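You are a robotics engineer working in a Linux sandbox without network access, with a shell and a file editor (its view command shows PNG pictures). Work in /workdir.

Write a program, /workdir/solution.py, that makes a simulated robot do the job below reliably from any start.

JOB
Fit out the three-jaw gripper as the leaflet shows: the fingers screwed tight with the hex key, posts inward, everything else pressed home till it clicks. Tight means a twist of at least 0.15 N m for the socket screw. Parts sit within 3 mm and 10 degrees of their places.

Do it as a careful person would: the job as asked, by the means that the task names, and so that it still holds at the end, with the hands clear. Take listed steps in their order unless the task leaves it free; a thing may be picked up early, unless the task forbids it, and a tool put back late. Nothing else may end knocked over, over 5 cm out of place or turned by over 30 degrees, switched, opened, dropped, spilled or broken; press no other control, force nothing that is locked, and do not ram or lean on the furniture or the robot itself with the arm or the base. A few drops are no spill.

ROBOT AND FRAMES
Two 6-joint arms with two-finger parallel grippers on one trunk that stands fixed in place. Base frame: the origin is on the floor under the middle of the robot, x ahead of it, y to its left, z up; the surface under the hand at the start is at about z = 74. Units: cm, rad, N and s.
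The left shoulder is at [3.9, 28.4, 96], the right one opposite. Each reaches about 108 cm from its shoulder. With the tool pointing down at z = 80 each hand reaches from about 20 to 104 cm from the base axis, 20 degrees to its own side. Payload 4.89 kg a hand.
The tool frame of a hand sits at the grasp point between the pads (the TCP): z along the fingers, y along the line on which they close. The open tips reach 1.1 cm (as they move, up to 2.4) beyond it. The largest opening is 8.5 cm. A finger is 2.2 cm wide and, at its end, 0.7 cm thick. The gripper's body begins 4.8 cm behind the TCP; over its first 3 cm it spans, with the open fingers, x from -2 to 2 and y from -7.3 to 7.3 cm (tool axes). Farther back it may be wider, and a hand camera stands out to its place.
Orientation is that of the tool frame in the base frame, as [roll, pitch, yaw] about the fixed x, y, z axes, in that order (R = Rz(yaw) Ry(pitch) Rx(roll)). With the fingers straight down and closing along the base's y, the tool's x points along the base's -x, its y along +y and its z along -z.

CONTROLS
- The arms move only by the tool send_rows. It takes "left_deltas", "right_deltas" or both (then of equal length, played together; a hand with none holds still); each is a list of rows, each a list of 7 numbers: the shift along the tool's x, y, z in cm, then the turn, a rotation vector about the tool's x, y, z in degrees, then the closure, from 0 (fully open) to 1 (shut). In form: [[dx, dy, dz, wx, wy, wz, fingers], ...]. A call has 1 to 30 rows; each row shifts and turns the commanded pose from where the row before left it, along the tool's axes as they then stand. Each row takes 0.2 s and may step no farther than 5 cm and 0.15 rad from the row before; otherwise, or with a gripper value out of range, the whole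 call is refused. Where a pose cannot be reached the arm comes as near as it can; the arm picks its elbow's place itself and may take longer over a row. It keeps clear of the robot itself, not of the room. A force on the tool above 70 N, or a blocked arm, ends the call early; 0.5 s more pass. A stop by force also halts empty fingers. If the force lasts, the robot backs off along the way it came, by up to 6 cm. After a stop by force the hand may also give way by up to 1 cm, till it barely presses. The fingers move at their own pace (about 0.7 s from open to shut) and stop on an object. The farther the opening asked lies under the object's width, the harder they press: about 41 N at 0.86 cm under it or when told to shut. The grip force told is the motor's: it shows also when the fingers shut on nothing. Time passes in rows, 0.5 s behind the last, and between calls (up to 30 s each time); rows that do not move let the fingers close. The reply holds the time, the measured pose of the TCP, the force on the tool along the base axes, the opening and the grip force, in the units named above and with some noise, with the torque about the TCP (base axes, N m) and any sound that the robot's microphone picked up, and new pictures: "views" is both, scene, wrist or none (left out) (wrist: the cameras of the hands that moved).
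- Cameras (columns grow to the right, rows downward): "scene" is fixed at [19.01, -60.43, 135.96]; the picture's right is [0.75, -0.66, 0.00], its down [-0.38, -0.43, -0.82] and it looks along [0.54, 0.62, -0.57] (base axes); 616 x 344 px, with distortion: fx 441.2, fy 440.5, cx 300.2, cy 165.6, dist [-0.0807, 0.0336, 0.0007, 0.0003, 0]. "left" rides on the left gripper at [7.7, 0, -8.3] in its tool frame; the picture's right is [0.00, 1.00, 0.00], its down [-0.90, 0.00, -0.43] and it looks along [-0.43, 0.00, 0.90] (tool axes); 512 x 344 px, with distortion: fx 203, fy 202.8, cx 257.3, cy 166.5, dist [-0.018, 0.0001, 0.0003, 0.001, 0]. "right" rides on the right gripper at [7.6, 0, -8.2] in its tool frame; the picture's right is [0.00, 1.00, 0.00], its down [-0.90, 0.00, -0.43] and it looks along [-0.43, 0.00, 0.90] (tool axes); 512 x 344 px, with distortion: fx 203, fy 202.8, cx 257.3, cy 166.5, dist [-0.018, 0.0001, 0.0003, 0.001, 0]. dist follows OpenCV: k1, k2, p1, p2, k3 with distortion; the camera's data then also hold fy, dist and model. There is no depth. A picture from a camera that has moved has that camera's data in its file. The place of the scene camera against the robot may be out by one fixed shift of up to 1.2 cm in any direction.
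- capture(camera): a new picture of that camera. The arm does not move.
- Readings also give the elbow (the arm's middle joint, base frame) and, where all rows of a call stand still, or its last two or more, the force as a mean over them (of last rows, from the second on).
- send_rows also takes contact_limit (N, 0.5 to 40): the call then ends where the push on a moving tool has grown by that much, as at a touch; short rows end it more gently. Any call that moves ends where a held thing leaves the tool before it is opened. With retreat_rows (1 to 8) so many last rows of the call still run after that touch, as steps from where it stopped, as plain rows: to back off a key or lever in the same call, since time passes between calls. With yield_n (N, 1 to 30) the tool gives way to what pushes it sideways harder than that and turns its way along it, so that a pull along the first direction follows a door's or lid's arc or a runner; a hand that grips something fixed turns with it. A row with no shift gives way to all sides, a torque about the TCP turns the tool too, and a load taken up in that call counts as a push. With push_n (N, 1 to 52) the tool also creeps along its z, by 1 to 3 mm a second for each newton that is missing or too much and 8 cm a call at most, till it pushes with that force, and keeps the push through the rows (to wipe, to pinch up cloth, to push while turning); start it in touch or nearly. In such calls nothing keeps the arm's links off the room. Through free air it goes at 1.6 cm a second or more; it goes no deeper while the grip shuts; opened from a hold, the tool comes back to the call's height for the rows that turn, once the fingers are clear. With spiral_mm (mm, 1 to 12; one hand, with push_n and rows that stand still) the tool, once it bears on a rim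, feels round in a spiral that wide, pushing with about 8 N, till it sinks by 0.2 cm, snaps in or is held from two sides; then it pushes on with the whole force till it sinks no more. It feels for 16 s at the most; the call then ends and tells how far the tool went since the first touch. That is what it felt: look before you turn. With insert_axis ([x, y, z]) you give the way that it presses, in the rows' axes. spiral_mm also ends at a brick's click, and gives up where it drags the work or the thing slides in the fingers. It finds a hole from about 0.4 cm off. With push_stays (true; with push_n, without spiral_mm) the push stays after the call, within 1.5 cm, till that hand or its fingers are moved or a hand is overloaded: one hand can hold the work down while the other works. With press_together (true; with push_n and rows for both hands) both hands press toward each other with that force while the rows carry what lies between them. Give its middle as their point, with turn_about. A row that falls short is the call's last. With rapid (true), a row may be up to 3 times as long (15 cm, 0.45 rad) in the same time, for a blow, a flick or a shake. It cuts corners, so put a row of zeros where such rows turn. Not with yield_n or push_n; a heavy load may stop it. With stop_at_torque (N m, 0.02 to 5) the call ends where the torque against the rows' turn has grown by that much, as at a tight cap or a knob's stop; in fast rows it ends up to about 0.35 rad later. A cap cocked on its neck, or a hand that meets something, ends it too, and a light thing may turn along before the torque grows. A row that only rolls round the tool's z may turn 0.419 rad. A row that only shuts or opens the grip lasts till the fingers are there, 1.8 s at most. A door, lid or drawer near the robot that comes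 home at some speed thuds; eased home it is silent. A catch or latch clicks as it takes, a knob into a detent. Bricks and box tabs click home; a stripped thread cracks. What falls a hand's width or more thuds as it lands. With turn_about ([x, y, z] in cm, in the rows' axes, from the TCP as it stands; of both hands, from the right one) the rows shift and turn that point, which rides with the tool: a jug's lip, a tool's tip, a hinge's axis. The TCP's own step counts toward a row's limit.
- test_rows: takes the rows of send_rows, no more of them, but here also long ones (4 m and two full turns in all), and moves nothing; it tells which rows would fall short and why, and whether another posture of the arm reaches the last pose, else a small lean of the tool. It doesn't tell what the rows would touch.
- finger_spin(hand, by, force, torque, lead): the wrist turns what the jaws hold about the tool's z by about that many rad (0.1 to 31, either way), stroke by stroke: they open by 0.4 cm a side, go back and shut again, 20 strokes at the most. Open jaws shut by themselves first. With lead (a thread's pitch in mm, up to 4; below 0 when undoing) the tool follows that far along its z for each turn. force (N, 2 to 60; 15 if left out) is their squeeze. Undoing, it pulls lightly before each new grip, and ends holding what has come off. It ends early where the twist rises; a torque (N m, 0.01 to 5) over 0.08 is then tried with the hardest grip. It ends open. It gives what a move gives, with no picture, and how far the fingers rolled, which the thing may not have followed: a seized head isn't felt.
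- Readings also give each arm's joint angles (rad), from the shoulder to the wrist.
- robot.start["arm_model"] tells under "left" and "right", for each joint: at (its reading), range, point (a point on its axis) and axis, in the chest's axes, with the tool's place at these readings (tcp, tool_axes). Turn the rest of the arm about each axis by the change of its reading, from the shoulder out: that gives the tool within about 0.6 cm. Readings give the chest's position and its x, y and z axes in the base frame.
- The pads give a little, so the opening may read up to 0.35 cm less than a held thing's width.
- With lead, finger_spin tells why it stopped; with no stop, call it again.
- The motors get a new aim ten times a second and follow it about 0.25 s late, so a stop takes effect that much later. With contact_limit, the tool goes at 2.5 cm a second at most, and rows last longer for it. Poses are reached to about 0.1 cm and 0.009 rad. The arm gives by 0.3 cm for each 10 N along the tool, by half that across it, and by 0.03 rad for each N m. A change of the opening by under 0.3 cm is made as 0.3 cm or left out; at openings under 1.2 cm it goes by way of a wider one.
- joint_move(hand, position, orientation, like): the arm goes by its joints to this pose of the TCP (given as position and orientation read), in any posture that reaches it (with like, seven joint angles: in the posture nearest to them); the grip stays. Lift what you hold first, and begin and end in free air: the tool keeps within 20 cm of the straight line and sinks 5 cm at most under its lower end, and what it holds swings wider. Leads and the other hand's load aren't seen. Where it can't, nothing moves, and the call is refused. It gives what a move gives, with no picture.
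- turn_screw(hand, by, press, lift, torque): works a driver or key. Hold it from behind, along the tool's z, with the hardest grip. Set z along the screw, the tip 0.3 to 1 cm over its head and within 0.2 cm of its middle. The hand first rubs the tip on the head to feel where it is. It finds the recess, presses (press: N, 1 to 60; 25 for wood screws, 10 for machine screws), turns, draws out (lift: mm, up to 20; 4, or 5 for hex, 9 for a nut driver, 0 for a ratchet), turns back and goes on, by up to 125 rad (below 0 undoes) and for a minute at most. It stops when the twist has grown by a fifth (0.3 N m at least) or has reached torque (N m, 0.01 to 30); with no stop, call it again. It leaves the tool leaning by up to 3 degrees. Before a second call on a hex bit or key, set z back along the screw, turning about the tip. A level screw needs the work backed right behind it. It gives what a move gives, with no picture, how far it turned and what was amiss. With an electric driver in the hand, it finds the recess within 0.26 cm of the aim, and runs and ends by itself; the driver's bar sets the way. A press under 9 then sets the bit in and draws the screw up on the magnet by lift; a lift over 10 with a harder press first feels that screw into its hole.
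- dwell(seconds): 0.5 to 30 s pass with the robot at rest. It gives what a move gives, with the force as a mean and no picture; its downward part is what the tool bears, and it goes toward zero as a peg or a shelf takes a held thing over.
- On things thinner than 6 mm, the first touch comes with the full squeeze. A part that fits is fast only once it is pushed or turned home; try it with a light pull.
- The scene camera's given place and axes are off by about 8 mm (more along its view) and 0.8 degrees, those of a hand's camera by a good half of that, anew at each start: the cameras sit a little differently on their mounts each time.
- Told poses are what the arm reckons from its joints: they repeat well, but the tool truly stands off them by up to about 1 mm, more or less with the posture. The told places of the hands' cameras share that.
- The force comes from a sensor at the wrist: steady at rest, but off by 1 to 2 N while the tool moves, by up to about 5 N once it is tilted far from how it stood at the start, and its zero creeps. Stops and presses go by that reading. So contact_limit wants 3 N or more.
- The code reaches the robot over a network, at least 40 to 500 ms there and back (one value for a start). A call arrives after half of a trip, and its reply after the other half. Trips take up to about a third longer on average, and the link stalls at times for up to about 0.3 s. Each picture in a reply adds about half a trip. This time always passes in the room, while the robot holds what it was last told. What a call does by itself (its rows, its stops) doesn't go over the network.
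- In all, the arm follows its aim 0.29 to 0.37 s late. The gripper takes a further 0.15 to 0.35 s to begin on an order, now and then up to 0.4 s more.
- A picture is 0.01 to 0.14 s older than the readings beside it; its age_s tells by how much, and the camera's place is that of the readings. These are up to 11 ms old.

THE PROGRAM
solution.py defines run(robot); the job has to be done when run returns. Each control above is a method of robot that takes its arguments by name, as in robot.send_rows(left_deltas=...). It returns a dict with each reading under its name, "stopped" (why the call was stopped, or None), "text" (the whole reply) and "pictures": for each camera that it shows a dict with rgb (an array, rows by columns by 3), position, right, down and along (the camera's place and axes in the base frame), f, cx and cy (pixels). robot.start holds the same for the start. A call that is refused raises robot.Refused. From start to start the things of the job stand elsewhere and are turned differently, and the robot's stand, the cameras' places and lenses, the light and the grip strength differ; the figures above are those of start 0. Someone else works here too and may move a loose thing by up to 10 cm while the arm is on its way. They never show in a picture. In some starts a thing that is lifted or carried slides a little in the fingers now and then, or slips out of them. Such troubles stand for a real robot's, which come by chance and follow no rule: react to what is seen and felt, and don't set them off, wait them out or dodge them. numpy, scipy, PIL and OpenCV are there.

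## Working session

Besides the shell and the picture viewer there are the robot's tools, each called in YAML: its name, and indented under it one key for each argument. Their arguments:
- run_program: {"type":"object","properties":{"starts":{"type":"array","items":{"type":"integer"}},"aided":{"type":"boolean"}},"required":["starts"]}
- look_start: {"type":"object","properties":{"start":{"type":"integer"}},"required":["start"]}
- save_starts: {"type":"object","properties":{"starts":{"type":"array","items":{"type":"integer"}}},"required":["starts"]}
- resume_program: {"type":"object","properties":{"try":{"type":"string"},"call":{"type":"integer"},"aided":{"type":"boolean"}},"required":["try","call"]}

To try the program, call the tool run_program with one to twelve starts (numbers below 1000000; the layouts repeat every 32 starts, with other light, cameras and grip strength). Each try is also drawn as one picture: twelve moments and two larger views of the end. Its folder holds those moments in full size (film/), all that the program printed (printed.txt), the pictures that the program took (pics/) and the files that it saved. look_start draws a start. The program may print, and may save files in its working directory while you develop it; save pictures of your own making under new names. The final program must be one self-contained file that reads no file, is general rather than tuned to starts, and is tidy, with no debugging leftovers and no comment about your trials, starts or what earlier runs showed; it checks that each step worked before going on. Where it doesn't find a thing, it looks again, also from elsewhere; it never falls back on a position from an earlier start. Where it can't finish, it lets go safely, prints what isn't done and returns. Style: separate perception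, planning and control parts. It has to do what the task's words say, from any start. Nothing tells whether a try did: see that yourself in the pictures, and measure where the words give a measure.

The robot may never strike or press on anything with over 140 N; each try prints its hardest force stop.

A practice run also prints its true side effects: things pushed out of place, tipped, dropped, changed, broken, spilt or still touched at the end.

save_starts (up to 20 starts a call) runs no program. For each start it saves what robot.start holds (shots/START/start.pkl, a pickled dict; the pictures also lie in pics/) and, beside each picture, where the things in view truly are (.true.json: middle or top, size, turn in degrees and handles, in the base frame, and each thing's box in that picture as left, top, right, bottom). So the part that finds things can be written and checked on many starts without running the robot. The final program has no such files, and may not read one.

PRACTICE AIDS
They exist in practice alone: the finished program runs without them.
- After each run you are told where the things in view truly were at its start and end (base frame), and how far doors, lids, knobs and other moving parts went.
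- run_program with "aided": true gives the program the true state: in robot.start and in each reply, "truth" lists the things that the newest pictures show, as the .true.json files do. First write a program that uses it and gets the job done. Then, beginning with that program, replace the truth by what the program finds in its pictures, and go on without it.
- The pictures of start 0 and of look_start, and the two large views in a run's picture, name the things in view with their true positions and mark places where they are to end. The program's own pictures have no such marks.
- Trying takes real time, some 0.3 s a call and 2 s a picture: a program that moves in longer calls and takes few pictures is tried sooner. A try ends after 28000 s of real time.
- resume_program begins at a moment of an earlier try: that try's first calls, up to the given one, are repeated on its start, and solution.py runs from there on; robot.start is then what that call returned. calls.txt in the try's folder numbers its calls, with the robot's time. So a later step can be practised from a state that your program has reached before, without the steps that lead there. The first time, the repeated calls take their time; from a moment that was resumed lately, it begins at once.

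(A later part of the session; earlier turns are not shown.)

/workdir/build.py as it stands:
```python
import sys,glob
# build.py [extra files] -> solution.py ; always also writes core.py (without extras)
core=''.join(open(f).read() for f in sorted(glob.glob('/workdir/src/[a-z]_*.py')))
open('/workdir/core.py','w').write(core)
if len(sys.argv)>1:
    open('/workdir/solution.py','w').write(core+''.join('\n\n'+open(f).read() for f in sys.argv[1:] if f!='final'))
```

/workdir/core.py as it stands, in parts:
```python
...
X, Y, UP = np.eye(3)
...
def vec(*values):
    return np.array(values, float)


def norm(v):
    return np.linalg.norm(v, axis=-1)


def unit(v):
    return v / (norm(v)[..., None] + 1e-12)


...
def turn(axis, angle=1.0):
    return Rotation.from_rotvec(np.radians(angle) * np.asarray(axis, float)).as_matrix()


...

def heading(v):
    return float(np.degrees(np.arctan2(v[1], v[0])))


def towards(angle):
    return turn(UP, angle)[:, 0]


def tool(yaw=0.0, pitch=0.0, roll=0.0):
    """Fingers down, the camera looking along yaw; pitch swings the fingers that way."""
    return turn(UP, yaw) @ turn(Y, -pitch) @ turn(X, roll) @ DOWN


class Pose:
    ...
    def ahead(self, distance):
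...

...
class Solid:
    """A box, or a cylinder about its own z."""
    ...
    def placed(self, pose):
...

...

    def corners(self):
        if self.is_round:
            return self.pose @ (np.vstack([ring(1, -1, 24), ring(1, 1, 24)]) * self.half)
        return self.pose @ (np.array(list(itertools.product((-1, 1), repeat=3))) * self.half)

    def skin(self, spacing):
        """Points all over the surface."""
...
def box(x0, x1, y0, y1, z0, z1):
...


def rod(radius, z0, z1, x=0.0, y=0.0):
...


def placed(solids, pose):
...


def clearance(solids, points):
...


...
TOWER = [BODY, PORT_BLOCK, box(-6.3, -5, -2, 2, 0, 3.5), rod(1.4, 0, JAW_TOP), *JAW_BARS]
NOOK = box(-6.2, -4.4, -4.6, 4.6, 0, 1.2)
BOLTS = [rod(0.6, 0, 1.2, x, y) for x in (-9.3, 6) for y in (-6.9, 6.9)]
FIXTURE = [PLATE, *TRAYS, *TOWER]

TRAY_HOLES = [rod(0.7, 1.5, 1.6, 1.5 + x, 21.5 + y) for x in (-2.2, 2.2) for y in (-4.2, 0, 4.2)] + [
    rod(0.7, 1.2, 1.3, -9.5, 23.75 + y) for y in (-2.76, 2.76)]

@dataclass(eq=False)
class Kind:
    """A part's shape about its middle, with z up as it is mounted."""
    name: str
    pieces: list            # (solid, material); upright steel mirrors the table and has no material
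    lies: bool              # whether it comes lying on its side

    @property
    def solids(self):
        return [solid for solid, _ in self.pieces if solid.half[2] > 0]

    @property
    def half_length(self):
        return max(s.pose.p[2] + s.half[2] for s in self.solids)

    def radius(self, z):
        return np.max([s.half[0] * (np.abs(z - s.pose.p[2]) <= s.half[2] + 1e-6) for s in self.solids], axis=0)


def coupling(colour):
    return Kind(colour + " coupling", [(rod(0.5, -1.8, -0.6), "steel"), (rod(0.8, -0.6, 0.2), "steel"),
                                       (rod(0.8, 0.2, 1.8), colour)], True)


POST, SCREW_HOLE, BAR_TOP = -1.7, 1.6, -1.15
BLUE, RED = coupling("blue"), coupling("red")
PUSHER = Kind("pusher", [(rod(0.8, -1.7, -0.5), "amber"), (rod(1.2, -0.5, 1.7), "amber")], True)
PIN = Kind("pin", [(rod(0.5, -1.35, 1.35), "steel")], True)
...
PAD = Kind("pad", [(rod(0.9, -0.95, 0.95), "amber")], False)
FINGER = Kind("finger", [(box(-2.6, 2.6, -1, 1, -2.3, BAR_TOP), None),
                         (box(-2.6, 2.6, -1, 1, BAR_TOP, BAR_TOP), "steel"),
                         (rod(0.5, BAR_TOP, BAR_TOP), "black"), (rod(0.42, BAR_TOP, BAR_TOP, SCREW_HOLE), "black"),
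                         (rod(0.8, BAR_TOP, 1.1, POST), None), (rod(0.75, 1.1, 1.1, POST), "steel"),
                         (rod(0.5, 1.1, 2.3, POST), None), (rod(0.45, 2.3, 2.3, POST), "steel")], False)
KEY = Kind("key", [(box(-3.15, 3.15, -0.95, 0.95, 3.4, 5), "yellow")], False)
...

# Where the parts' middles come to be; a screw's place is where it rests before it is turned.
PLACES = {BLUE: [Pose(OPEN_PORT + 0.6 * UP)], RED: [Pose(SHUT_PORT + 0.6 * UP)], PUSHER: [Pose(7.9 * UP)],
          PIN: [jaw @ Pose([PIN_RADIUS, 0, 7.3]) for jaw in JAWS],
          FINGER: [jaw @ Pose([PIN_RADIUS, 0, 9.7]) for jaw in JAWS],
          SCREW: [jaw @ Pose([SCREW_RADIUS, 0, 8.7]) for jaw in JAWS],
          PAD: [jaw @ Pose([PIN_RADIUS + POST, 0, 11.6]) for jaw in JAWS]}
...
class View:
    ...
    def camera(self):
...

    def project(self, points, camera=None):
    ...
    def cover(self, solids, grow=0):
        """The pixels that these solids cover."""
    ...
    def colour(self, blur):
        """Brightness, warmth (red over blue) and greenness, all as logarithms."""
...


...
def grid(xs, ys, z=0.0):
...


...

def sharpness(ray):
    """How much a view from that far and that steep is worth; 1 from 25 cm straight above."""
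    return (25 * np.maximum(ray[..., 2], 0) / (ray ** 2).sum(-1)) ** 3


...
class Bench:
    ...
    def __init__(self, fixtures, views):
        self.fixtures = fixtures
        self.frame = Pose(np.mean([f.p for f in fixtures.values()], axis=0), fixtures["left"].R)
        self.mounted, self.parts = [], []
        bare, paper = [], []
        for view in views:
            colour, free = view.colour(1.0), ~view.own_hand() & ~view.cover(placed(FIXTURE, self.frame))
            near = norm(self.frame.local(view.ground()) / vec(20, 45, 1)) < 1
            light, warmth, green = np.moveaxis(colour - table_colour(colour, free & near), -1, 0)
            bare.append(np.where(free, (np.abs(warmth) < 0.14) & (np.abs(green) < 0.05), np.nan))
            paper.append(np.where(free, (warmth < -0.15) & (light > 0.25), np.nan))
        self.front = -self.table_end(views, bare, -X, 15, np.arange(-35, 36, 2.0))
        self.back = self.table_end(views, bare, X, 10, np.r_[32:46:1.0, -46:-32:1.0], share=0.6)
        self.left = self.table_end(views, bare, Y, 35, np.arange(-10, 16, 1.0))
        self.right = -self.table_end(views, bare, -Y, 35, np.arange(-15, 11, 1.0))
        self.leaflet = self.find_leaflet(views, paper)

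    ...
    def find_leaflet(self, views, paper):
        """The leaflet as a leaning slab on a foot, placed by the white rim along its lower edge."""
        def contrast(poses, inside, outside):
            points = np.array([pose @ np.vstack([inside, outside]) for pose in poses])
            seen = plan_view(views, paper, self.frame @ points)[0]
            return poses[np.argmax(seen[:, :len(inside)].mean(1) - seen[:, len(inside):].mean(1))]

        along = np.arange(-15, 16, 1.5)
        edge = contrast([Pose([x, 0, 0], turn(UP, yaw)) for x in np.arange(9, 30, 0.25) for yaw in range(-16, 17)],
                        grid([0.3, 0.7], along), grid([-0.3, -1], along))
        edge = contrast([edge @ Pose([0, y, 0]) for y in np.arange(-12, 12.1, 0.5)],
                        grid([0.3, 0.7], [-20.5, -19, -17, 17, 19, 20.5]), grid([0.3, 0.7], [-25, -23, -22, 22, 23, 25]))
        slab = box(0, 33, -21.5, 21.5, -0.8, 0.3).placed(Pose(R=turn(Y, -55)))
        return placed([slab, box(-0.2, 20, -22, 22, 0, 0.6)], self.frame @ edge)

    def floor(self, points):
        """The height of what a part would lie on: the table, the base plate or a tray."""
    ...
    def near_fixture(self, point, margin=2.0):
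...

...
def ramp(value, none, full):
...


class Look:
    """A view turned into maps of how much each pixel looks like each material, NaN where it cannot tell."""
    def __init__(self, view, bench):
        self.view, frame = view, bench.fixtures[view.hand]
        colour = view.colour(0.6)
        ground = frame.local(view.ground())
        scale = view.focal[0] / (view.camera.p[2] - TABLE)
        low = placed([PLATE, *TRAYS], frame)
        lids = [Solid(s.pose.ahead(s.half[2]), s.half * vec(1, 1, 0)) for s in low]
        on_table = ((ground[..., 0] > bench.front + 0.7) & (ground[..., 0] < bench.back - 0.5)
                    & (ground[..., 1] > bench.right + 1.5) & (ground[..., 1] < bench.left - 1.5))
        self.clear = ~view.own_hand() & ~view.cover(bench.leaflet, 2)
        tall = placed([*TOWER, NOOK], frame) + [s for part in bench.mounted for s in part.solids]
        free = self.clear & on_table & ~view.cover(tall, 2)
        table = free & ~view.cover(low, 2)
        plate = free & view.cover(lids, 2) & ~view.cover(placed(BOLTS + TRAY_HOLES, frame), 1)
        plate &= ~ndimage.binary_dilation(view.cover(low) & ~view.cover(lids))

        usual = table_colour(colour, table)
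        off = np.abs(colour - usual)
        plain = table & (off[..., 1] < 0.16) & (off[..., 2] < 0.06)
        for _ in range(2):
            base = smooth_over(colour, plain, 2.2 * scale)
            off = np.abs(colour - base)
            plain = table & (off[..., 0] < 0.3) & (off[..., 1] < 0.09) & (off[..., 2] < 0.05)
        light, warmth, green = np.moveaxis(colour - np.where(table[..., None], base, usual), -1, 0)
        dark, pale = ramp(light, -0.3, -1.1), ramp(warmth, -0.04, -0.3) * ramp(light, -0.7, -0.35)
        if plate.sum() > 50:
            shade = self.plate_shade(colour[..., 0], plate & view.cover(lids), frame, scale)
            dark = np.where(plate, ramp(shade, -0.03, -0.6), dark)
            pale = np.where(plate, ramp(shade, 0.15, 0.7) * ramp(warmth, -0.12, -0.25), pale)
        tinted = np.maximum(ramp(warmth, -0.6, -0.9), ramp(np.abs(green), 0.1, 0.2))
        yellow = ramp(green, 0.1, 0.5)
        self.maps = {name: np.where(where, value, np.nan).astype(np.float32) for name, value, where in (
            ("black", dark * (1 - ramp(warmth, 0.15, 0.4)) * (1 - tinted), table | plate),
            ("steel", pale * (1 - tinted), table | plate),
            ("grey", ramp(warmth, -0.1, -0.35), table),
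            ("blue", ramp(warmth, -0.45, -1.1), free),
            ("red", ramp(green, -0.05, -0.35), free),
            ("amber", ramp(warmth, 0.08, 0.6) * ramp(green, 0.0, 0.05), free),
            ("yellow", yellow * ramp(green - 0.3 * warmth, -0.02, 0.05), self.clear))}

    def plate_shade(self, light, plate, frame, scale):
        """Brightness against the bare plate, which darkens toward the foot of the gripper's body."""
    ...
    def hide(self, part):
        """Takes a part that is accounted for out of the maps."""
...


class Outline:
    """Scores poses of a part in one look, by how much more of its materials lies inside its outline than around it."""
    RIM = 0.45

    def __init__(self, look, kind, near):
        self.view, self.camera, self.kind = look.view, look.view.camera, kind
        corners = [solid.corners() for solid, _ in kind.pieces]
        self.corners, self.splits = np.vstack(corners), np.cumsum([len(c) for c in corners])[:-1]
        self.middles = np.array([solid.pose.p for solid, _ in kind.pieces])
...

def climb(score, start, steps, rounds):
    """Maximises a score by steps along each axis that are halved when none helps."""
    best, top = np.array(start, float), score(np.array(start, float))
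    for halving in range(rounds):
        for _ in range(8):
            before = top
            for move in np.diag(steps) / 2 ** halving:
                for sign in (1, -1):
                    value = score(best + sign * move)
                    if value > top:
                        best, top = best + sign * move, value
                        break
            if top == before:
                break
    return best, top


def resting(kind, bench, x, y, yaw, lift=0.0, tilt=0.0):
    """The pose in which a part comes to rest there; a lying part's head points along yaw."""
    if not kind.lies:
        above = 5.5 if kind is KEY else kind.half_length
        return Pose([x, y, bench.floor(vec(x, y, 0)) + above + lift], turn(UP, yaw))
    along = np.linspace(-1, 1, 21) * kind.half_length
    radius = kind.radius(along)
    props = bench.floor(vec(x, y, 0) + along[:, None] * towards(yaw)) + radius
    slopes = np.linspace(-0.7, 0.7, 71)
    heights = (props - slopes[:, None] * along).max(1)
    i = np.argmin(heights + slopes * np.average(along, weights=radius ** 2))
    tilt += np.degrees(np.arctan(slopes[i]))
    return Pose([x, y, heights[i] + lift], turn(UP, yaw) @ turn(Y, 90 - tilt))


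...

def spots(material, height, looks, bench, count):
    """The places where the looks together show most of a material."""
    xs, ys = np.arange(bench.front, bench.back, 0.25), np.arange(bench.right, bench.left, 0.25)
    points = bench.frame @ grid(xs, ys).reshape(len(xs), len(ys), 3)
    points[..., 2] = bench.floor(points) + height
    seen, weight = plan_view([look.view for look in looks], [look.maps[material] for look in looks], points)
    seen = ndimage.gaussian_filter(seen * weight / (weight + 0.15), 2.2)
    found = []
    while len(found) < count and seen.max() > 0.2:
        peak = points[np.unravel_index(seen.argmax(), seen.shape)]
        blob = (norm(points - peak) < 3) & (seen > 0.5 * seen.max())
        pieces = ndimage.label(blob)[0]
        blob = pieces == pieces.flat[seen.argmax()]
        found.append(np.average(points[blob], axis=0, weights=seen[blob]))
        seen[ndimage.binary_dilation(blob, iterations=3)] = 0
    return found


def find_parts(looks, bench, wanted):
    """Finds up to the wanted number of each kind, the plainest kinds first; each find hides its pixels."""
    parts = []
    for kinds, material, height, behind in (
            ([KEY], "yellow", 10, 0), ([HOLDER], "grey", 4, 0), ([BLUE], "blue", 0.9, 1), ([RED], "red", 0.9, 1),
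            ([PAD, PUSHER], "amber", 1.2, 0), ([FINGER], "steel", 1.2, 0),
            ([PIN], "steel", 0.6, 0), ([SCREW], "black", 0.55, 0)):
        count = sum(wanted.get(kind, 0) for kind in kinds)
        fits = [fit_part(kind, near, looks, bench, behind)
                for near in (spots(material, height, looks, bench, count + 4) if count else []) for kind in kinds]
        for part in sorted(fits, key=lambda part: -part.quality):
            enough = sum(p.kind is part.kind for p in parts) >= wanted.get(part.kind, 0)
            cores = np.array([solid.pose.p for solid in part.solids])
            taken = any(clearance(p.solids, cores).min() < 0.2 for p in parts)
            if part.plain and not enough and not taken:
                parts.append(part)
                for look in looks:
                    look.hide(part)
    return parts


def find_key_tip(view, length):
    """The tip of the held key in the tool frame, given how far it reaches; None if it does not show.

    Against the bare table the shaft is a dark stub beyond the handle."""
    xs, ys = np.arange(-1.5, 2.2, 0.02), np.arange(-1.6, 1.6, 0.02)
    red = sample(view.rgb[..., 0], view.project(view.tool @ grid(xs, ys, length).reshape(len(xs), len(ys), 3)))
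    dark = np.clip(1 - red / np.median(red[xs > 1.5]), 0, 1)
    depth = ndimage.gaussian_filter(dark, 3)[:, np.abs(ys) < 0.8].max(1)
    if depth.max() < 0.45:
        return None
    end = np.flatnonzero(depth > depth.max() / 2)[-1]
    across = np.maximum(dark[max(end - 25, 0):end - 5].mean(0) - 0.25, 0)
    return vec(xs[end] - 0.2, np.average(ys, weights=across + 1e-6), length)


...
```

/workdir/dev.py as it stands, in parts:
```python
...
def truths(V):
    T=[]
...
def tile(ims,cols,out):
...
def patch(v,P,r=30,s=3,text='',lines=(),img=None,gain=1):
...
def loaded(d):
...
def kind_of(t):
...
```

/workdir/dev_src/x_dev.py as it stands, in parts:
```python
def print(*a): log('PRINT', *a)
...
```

View /workdir/v/a.png

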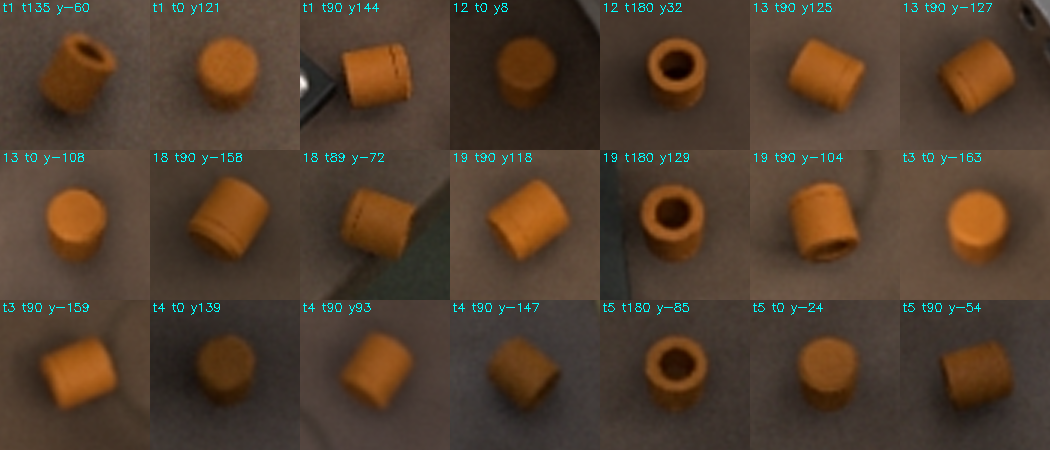

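```bash
cd /workdir && cat > t1.py <<'E'
from dev import *
ims=[]
for d in sorted(glob.glob('runs/024_*')):
    V,B=loaded(d)
    for v in V:
        if v.tag!='close': continue
        t=min([t for t in v.truth if kind_of(t)],key=lambda t:norm(vec(*t['centre'])[:2]-v.tool.p[:2]))
        k=kind_of(t)
        if k is FINGER and t['tilt']>5 or k is KEY or (k is not PAD and t['tilt']>150): ims.append(patch(v,t['centre'],70 if k is KEY else 45,180/(140 if k is KEY else 90),f"{d[-2:]} t{t['tilt']} y{t['yaw']:.0f} z{t['centre'][2]}"))
tile(ims,7,'v/a.png')
E
python3 t1.py
```

```text
(no output)
```

View /workdir/v/a.png

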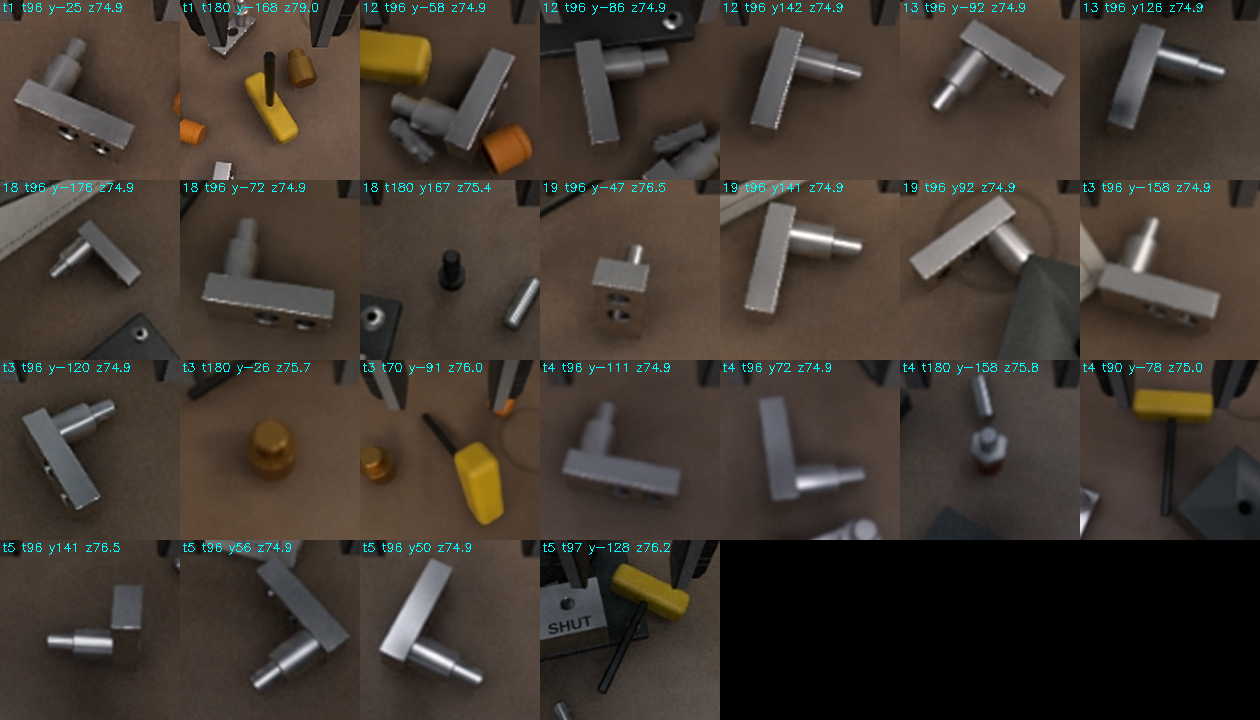

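```bash
cd /workdir && cp -r src src_v1 && cp core.py core_v1.py && python3 - <<'E'
import re
def sub(s,a,b):
    assert s.count(a)==1,(s.count(a),a); return s.replace(a,b)
def between(s,a,b,new):
    i=s.index(a); j=s.index(b,i); return s[:i]+new+s[j:]
s=open('src/a_base.py').read()
s=sub(s,'''def heading(v):''','''def tilt_of(v):
    return float(np.degrees(np.arccos(np.clip(v[2], -1, 1))))


def heading(v):''')
s=sub(s,'''    def corners(self):
        if self.is_round:''','''    def face(self, way):
        """The flat face that looks most nearly this way; None if that is a cylinder's round side."""
        local = way @ self.pose.R
        axis = np.eye(3)[np.abs(local).argmax()]
        if self.is_round and not axis[2]:
            return None
        return Solid(self.pose @ Pose(axis * self.half * np.sign(local)), self.half * (1 - axis), self.is_round)

    def corners(self):
        if self.is_round:''')
s=sub(s,'''BOLTS = [rod(0.6, 0, 1.2, x, y) for x in (-9.3, 6) for y in (-6.9, 6.9)]
''','''BOLTS = [rod(0.6, 0, 1.2, x, y) for x in (-9.3, 6) for y in (-6.9, 6.9)]
SOCKETS = [rod(0.25, 1.1, 1.2, *bolt.pose.p[:2]) for bolt in BOLTS]
''')
s=between(s,'''@dataclass(eq=False)
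class Kind:''','''# Where the parts' middles''','''# A posture is how far a part's z is tipped from the vertical, and how the part is turned about that z.
UPRIGHT, LYING, INVERTED = (0, 0), (90, 0), (180, 0)


def attitude(posture):
    return turn(Y, posture[0]) @ turn(UP, posture[1])


@dataclass(eq=False)
class Kind:
    """A part's shape about its middle, with z up as it is mounted."""
    name: str
    pieces: list            # (solid, material), stacked along z; a solid without thickness is a hole's mouth
    postures: list          # the ways it comes to rest; it can be put to use from the first

    @property
    def lies(self):
        return self.postures[0] != UPRIGHT

    @property
    def solids(self):
        return [solid for solid, _ in self.pieces if solid.half[2] > 0]

    @property
    def is_round(self):
        return all(solid.is_round for solid in self.solids)

    @property
    def half_length(self):
        return max(s.pose.p[2] + s.half[2] for s in self.solids)

    def radius(self, z):
        return np.max([s.half[1] * (np.abs(z - s.pose.p[2]) <= s.half[2] + 1e-6) for s in self.solids], axis=0)

    def centre(self, material=None):
        """The centre of its volume, or of its pieces of one material."""
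        solids = [solid for solid, made_of in self.pieces if material in (None, made_of)]
        volumes = [solid.half.prod() * (np.pi / 4 if solid.is_round else 1) for solid in solids]
        return np.average([solid.pose.p for solid in solids], axis=0, weights=volumes)


def coupling(colour):
    return Kind(colour + " coupling", [(rod(0.5, -1.8, -0.6), "steel"), (rod(0.8, -0.6, 0.2), "steel"),
                                       (rod(0.8, 0.2, 1.8), colour)], [LYING, INVERTED, UPRIGHT])


POST, SCREW_HOLE, BAR_TOP = -1.7, 1.6, -1.15
BLUE, RED = coupling("blue"), coupling("red")
PUSHER = Kind("pusher", [(rod(0.8, -1.7, -0.5), "amber"), (rod(1.2, -0.5, 1.7), "amber")], [LYING, INVERTED, UPRIGHT])
PIN = Kind("pin", [(rod(0.5, -1.35, 1.35), "steel")], [LYING, UPRIGHT])
SCREW = Kind("screw", [(rod(0.39, -1.45, 0.65), "black"), (rod(0.65, 0.65, 1.45), "black")], [LYING, INVERTED])
PAD = Kind("pad", [(rod(0.9, -0.95, 0.95), "amber"), (rod(0.5, -0.95, -0.95), "bore")], [UPRIGHT, LYING, INVERTED])
FINGER = Kind("finger", [(box(-2.6, 2.6, -1, 1, -2.3, BAR_TOP), "steel"),
                         (rod(0.5, BAR_TOP, BAR_TOP), "black"), (rod(0.42, BAR_TOP, BAR_TOP, SCREW_HOLE), "black"),
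                         (rod(0.8, BAR_TOP, 1.1, POST), "steel"), (rod(0.5, 1.1, 2.3, POST), "steel")],
              [UPRIGHT, (90, 90), (90, -90), (90, 180), (138, 0)])
KEY = Kind("key", [(box(-3.15, 3.15, -0.95, 0.95, 3.4, 5), "yellow")], [UPRIGHT])
FALLEN_KEY = Kind("fallen key", [*KEY.pieces, (rod(0.35, -5, 3.4), "black")], [(90, 90), (70, 0), INVERTED])
HOLDER = Kind("key holder", [(box(-2.8, 2.8, -2.8, 2.8, -2.25, 2.25), "grey")], [UPRIGHT])
KEY_TIP, KEY_HEIGHT = vec(0, 0, -5), 5.5
KEY_STAND = [FALLEN_KEY.solids[1], HOLDER.solids[0].placed(Pose((HOLDER.half_length - KEY_HEIGHT) * UP))]

''')
open('src/a_base.py','w').write(s)

s=open('src/b_see.py').read()
s=sub(s,'''                        grid([0.3, 0.7], [-20.5, -19, -17, 17, 19, 20.5]), grid([0.3, 0.7], [-25, -23, -22, 22, 23, 25]))''',
'''                        grid([0.3, 0.7], [-20.5, -19, -17, 17, 19, 20.5]),
                        grid([0.3, 0.7], [-25, -23, -22, 22, 23, 25]))''')
s=between(s,'''@dataclass(eq=False)
class Part:''','''def sharpness''','''@dataclass(eq=False)
class Part:
    kind: Kind
    pose: Pose
    quality: float = 0.0    # how plainly it shows, up to about 0.6
    posture: tuple = UPRIGHT
    looks: list = field(default_factory=list)

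    @property
    def solids(self):
        return placed(self.kind.solids + (KEY_STAND if self.kind is KEY else []), self.pose)

    @property
    def plain(self):
        return self.quality > (0.1 if self.kind in (PIN, SCREW) else 0.22)

    @property
    def usable(self):
        """Whether it rests in the posture from which it can be put to use."""
        return self.posture == self.kind.postures[0]

    @property
    def axis(self):
        return self.pose.R[:, 2]


''')
s=sub(s,'''        self.mounted, self.parts = [], []
''','''        self.mounted, self.parts = [], []
        self.disturbed = False      # whether parts may have fallen into other postures
''')
s=sub(s,'''        lids = [Solid(s.pose.ahead(s.half[2]), s.half * vec(1, 1, 0)) for s in low]''','''        lids = [solid.face(UP) for solid in low]''')
s=sub(s,'''        plate = free & view.cover(lids, 2) & ~view.cover(placed(BOLTS + TRAY_HOLES, frame), 1)
''','''        plate = free & view.cover(lids, 2) & ~view.cover(placed(SOCKETS + TRAY_HOLES, frame), 1)
''')
s=sub(s,'''        if plate.sum() > 50:
            shade = self.plate_shade(colour[..., 0], plate & view.cover(lids), frame, scale)''','''        bare = plate & ~view.cover(placed(BOLTS, frame), 1)
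        if bare.sum() > 50:
            shade = self.plate_shade(colour[..., 0], bare & view.cover(lids), frame, scale)''')
s=sub(s,'''        yellow = ramp(green, 0.1, 0.5)
''','''        yellow = ramp(green, 0.1, 0.5)
        disc = cv2.getStructuringElement(cv2.MORPH_ELLIPSE, (2 * round(0.7 * scale) + 1,) * 2)
        bore = ramp(cv2.morphologyEx(colour[..., 0], cv2.MORPH_BLACKHAT, disc), 0.15, 0.5)
''')
s=sub(s,'''            ("steel", pale * (1 - tinted), table | plate),''','''            ("steel", pale * (1 - tinted), table | bare),''')
s=sub(s,'''            ("amber", ramp(warmth, 0.08, 0.6) * ramp(green, 0.0, 0.05), free),
''','''            ("amber", ramp(warmth, 0.08, 0.6) * ramp(green, 0.0, 0.05) * (1 - bore), free),
            ("bore", bore, free),
''')
s=between(s,'''class Outline:''','''def climb''','''@cache
def appearance(kind, posture):
    """The pieces to draw. Of steel only upper faces and lying rods are pale; the rest mirrors the table."""
    pieces = []
    for solid, material in kind.pieces:
        top = solid.face(attitude(posture)[2]) if material == "steel" else None
        level = solid.pose.p[2]
        pieces += [(solid, None, level), (top, material, level)] if top else [(solid, material, level)]
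    return pieces


class Outline:
    """Scores poses of a part in one look, by how much more of its materials lies inside its outline than around it."""
    RIM = 0.45

    def __init__(self, look, kind, posture, near):
        self.look, self.camera = look, look.view.camera
        solids, materials, self.levels = zip(*appearance(kind, posture))
        corners = [solid.corners() for solid in solids]
        self.corners, self.splits = np.vstack(corners), np.cumsum([len(c) for c in corners])[:-1]
        names = sorted(set(filter(None, materials)))
        self.labels = [names.index(material) + 2 if material else 0 for material in materials]
        self.per_cm = look.view.focal[0] / max(self.camera.local(near)[2], 3)
        self.fine = int(np.clip(round(28 / self.per_cm), 1, 2 if kind is FALLEN_KEY else 4))
        self.per_cm *= self.fine

        reach = norm(self.corners - kind.centre()).max() + 2
        pixels = look.view.project(near + reach * unit(np.array(list(itertools.product((-1, 0, 1), repeat=3)))))
        size = look.view.shape[::-1]
        self.low = np.clip(np.floor(pixels.min(0)), 0, vec(*size) - 4).astype(int)
        high = np.clip(np.ceil(pixels.max(0)), self.low + 4, size).astype(int)
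        maps = {name: look.maps[name][self.low[1]:high[1], self.low[0]:high[0]] for name in names}
        around = np.max([m for name, m in maps.items() if name not in ("black", "bore") or len(maps) == 1], axis=0)
        self.layers = [cv2.resize(np.dstack([np.nan_to_num(m), np.isfinite(m)]).astype(np.float32), None,
                                  fx=self.fine, fy=self.fine) for m in (around, *maps.values())]

    def measure(self, pose):
        """The score and the area that was seen, both in square cm."""
        pixels = (self.look.view.project(pose @ self.corners, self.camera) - self.low + 0.5) * self.fine - 0.5
        rim = max(1, round(self.RIM * self.per_cm))
        size = vec(*self.layers[0].shape[1::-1])
        low = np.clip(pixels.min(0) - rim - 1, 0, size - 1).astype(int)
        high = np.clip(pixels.max(0) + rim + 2, low + 1, size).astype(int)
        hulls = [cv2.convexHull(h) for h in np.split(np.round((pixels - low) * 16).astype(np.int32), self.splits)]
        image = np.zeros((high - low)[::-1], np.uint8)
        cv2.polylines(image, hulls, True, 1, 2 * rim, shift=4)
        for i in np.argsort(-np.abs(vec(*self.levels) - pose.local(self.camera.p)[2]), kind="stable"):
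            cv2.fillConvexPoly(image, hulls[i], self.labels[i], shift=4)
        sums = []
        for label, layer in enumerate(self.layers, 1):
            mask = (image == label).view(np.uint8)
            mean = cv2.mean(layer[low[1]:high[1], low[0]:high[0]], mask)[:2]
            sums.append(vec(*mean) * cv2.countNonZero(mask) / self.per_cm ** 2)
        around, (evidence, area) = sums[0], np.sum(sums[1:], axis=0)
        return evidence - area * (0.2 + (around[0] + 0.15) / (around[1] + 0.3)), area


def rate(part):
    """A part's score over its looks; sets its quality."""
    score, area = np.sum([Outline(look, part.kind, part.posture, part.pose @ part.kind.centre()).measure(part.pose)
                          for look in part.looks] + [(0, 1)], axis=0)
    part.quality = score / area
    return score


''')
s=between(s,'''def resting(''','''def spots(''','''@cache
def underside(kind, posture):
    """Places along a part in this posture, how far it reaches below its middle there, and where it balances."""
    R = attitude(posture)
    points = np.vstack([solid.skin(0.1) for solid in kind.solids]) @ R.T
    points = points[np.argsort(points[:, 2])]
    lowest = points[np.unique(np.round(points[:, 0] / 0.15), return_index=True)[1]]
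    return lowest[:, 0], -lowest[:, 2], (R @ kind.centre())[0]


def resting(kind, posture, bench, x, y, yaw, lift=0.0, tilt=0.0):
    """The pose in which a part comes to rest there; a tipped part's head points along yaw."""
    if posture == UPRIGHT:
        above = KEY_HEIGHT if kind is KEY else kind.half_length
        return Pose([x, y, bench.floor(vec(x, y, 0)) + above + lift], turn(UP, yaw))
    along, below, balance = underside(kind, posture)
    props = bench.floor(vec(x, y, 0) + along[:, None] * towards(yaw)) + below
    slopes = np.linspace(-0.7, 0.7, 71)
    heights = (props - slopes[:, None] * along).max(1)
    i = np.argmin(heights + slopes * balance)
    tilt += np.degrees(np.arctan(slopes[i]))
    return Pose([x, y, heights[i] + lift], turn(UP, yaw) @ attitude((posture[0] - tilt, posture[1])))


def fit_posture(kind, posture, near, looks, bench):
    """The pose that fits the best of the looks best, for a part in one posture with its bulk near a point."""
    bulk = attitude(posture) @ kind.centre()

    def pose_at(x, y, yaw, *more):
        return resting(kind, posture, bench, *(vec(x, y, 0) - turn(UP, yaw) @ bulk)[:2], yaw, *more)

    guess = pose_at(*near[:2], 0)
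    outlines = [Outline(look, kind, posture, guess @ kind.centre()) for look in looks]
    worth = np.array([o.measure(guess)[1] * sharpness(o.camera.p - guess.p) for o in outlines])
    outlines = [outlines[i] for i in np.argsort(-worth)[:6] if worth[i] > 0.1 * worth.max()]
    may_lean = posture[0] == 90 and bench.near_fixture(near, 3)
    tower = placed(TOWER[:2], bench.frame)
    spine = np.linspace(-1, 1, 5)[:, None] * UP * kind.half_length

    def score(state, count=6):
        pose = pose_at(*state)
        value = sum(o.measure(pose)[0] for o in outlines[:count])
        if may_lean:
            value -= 10 * max(0, 0.25 - clearance(tower, pose @ spine).min())
        return value

    def rough(state):
        return score(state, 3)

    yaws = [0] if kind.is_round and posture[0] != 90 else range(0, 360, 20)
    starts = sorted(([*near[:2], yaw] for yaw in yaws), key=rough)[-2:]
    states = [climb(rough, start, [0.4, 0.4, 12], 3)[0] for start in starts]
    if len(yaws) > 1:
        states.append(climb(rough, max(states, key=score) + vec(0, 0, 180), [0.4, 0.4, 12], 3)[0])
    state = climb(score, max(states, key=score), [0.12, 0.12, 3], 3)[0]
    if may_lean and len(outlines) > 2:
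        state = climb(lambda s: score(s) - 0.1 * len(outlines) * (abs(s[3]) + abs(s[4]) / 40),
                      [*state, 0, 0], [0.16, 0.16, 4, 0.2, 8], 3)[0]
    return Part(kind, pose_at(*state), 0.0, posture, [o.look for o in outlines])


def fit_part(kind, near, looks, bench):
    """The part of this kind near a point, in its usual posture unless another fits clearly better."""
    postures = kind.postures if bench.disturbed else kind.postures[:1]
    fits = [fit_posture(kind, posture, near, looks, bench) for posture in postures]
    return max(fits, key=lambda part: rate(part) / max(len(part.looks), 1) * (1 if part.usable else 0.95))


''')
s=between(s,'''def find_parts(''','''def find_key_tip''','''def find_parts(looks, bench, wanted):
    """Finds up to the wanted number of each kind, the plainest kinds first; each find hides its pixels."""
    parts = []
    for material, heights in (("yellow", {KEY: 10, FALLEN_KEY: 1.5}), ("grey", {HOLDER: 4}), ("blue", {BLUE: 0.9}),
                              ("red", {RED: 0.9}), ("amber", {PAD: 1.2, PUSHER: 1.2}), ("steel", {FINGER: 1.3}),
                              ("steel", {PIN: 0.6}), ("black", {SCREW: 0.55})):
        count = sum(wanted.get(kind, 0) for kind in heights) + 4
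        fits = [fit_part(kind, near, looks, bench) for kind, height in heights.items() if wanted.get(kind)
                for near in spots(material, height, looks, bench, count)]
        for part in sorted(fits, key=lambda part: -part.quality):
            rate(part)
            if part.plain and sum(p.kind is part.kind for p in parts) < wanted[part.kind]:
                parts.append(part)
                for look in looks:
                    look.hide(part)
    return parts


''')
open('src/b_see.py','w').write(s)
E
python3 build.py; cat > t_det.py <<'E'
from dev import *
from multiprocessing import Pool
WANT={KEY:1,BLUE:1,RED:1,PUSHER:1,PAD:3,FINGER:3,PIN:3,SCREW:3}
def tk(k): return KEY if k is FALLEN_KEY else k
def err(p,T):
    c=[t for t in T if kind_of(t) is tk(p.kind)]
    if not c: return vec(9,9,9),0,{'tilt':-1}
    t=min(c,key=lambda t:norm(vec(*t['centre'])-p.pose.p))
    e=p.pose.p-t['centre']; d=tilt_of(p.axis)-t['tilt']
    if p.kind is PIN: d=min(abs(d),abs(180-tilt_of(p.axis)-t['tilt']))
    return e,d,t
def groups(V):
    """survey sets: (views, first?)"""
    out=[]; b=[v for v in V if v.tag=='bearings']
    if b: out.append((b,True))
    cur=[]
    for v in V:
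        if v.tag=='search': cur.append(v)
        elif cur: out.append((cur,False)); cur=[]
    if cur: out.append((cur,False))
    return out
def one(a):
    d,mode=a; out=[]
    V,B=loaded(d)
    for views,first in groups(V):
        if first!=(mode[0]=='f'): continue
        B.disturbed=mode!='first'; T=truths(views); B.mounted=[]
        for k,pls in PLACES.items():
            for pl in pls:
                if any(kind_of(t) is k and norm(B.frame@pl.p-t['centre'])<1 for t in T): B.mounted.append(Part(k,B.frame@pl))
        want={k:n-sum(p.kind is k for p in B.mounted) for k,n in WANT.items()}; want[FALLEN_KEY]=int(B.disturbed)
        t1=time.time(); P=find_parts([Look(v,B) for v in views],B,want)
        out.append(f"{d[5:]} #{views[0].n} {time.time()-t1:.0f}s {len(P)}/{sum(want.values())-B.disturbed} "+' '.join(f'{p.kind.name[:3]}{p.quality*100:.0f}{"" if p.usable else "*"}' for p in P))
        for p in P:
            e,dt,t=err(p,T)
            if norm(e)>0.3 or abs(dt)>12: out.append(f"      {p.kind.name} {p.posture} {B.frame.local(p.pose.p).round(1)} q{p.quality:.2f} {e.round(2)} tilt {tilt_of(p.axis):.0f} true {t['tilt']}")
        for t in T:
            k=kind_of(t); c=vec(*t['centre'])
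            if k and c[2]>73 and not any(tk(p.kind) is k and norm(p.pose.p-c)<1.2 for p in P+B.mounted): out.append(f"      MISSED {t['name']} {B.frame.local(c).round(1)} tilt {t['tilt']}")
        if mode=='later': break
    return '\n'.join(out)
if __name__=='__main__':
    ds=[d for a in sys.argv[2:] for d in sorted(glob.glob('runs/'+a))]
    cv2.setNumThreads(1)
    with Pool(os.cpu_count()) as p:
        for o in p.imap(one,[(d,sys.argv[1]) for d in ds]):
            if o: print(o)
E
nproc; export OMP_NUM_THREADS=1 OPENBLAS_NUM_THREADS=1; time python3 t_det.py first '023_*' '024_*'
```

```text
2
023_start0 #1 6s 16/16 key57 blu33 red46 pad42 pad42 pad39 pus29 fin47 fin34 fin31 pin38 pin38 pin32 scr39 scr33 scr31
023_start12 #1 6s 16/16 key54 blu42 red51 pad42 pad39 pus31 pad27 fin54 fin52 fin32 pin51 pin47 pin41 scr40 scr38 scr23
023_start16 #1 6s 15/16 key51 blu40 red52 pus43 pad42 pad41 pad29 fin43 fin39 pin42 pin42 pin40 scr37 scr33 scr23
      MISSED gripper finger [  1.7 -19.2   2.3] tilt 0
023_start18 #1 6s 16/16 key54 blu31 red49 pus40 pad39 pad36 pad29 fin56 fin52 fin31 pin40 pin37 pin32 scr42 scr37 scr35
023_start19 #1 6s 16/16 key23 blu29 red42 pad39 pad36 pad32 pus26 fin50 fin49 fin35 pin37 pin35 pin33 scr40 scr39 scr39
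      key (0, 0) [-11.  -24.5   5.5] q0.23 [-1.49 -0.89  0.  ] tilt 0 true 0
      MISSED tee-handle hex key [ -9.5 -23.6   5.5] tilt 0
023_start2 #1 7s 15/16 key53 blu31 red39 pad28 pad27 pad25 fin55 fin49 fin31 pin41 pin40 pin31 scr45 scr40 scr37
      MISSED brass pusher [-12.2   5.7   1.2] tilt 90
023_start20 #1 6s 16/16 key56 blu40 red47 pad38 pad38 pad32 pus30 fin57 fin56 fin53 pin40 pin36 pin14 scr45 scr38 scr37
023_start4 #1 6s 16/16 key49 blu32 red39 pus34 pad31 pad31 pad29 fin43 fin43 fin28 pin38 pin38 pin35 scr38 scr36 scr35
      pin (90, 0) [7.2 6.3 1.5] q0.38 [ 0.15 -0.01  0.17] tilt 117 true 90
023_start6 #1 6s 15/16 key50 blu34 red53 pad39 pad33 pad28 fin52 fin30 fin28 pin48 pin40 pin40 scr32 scr30 scr22
      pad (0, 0) [15.8 34.3  1. ] q0.33 [ 5.77 49.37  0.05] tilt 0 true 0
      screw (90, 0) [-1.1  7.9  1.3] q0.22 [-1.03 -0.04 -0.  ] tilt 67 true 81
      MISSED brass pusher [15.3 34.   1.2] tilt 90
      MISSED orange finger pad [ -9.4 -27.2   0.9] tilt 0
023_start7 #1 6s 16/16 key51 blu30 red40 pad33 pad33 pus31 pad26 fin55 fin55 fin23 pin40 pin30 pin19 scr42 scr38 scr36
023_start8 #1 6s 14/16 key49 blu27 red44 pad39 pad27 fin46 fin34 fin34 pin39 pin36 pin25 scr42 scr41 scr34
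      pin (90, 0) [ 4.3 -9.1  0.8] q0.25 [ 0.06 -0.07 -0.1 ] tilt 90 true 109
      MISSED brass pusher [-20.2  30.4   1.2] tilt 90
      MISSED orange finger pad [ 12.5 -25.2   0.9] tilt 0
023_start9 #1 7s 16/16 key56 blu32 red43 pad41 pad35 pus34 pad31 fin51 fin48 fin45 pin41 pin34 pin32 scr39 scr39 scr33
024_start1 #1 7s 15/16 key55 blu39 red43 pad40 pus36 pad28 fin57 fin54 fin48 pin47 pin40 pin37 scr40 scr35 scr31
      MISSED orange finger pad [-11.4 -24.3   0.9] tilt 0
024_start12 #1 7s 16/16 key53 blu40 red51 pad43 pad39 pus31 pad26 fin54 fin53 fin32 pin51 pin46 pin41 scr41 scr38 scr23
024_start13 #1 7s 16/16 key55 blu38 red48 pad37 pad36 pad29 pus28 fin54 fin51 fin46 pin37 pin34 pin33 scr46 scr44 scr42
024_start18 #1 6s 16/16 key54 blu30 red50 pad40 pus40 pad37 pad28 fin56 fin52 fin31 pin41 pin37 pin31 scr42 scr39 scr36
024_start19 #1 8s 16/16 key53 blu31 red40 pad44 pad38 pad33 pus24 fin52 fin50 fin49 pin39 pin36 pin35 scr41 scr40 scr38
024_start3 #1 7s 15/16 key56 red50 pad45 pad42 pad41 pus35 fin52 fin34 fin27 pin41 pin40 pin38 scr40 scr39 scr38
      MISSED blue air coupling [10.5 33.5  0.8] tilt 90
024_start4 #1 7s 16/16 key50 blu33 red39 pus35 pad31 pad30 pad29 fin44 fin43 fin27 pin38 pin38 pin34 scr38 scr37 scr35
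024_start5 #1 6s 16/16 key57 blu35 red40 pad36 pad32 pad29 pus26 fin51 fin47 fin31 pin39 pin33 pin31 scr39 scr37 scr37
real	1m11.019s
user	2m17.618s
sys	0m1.484s
```

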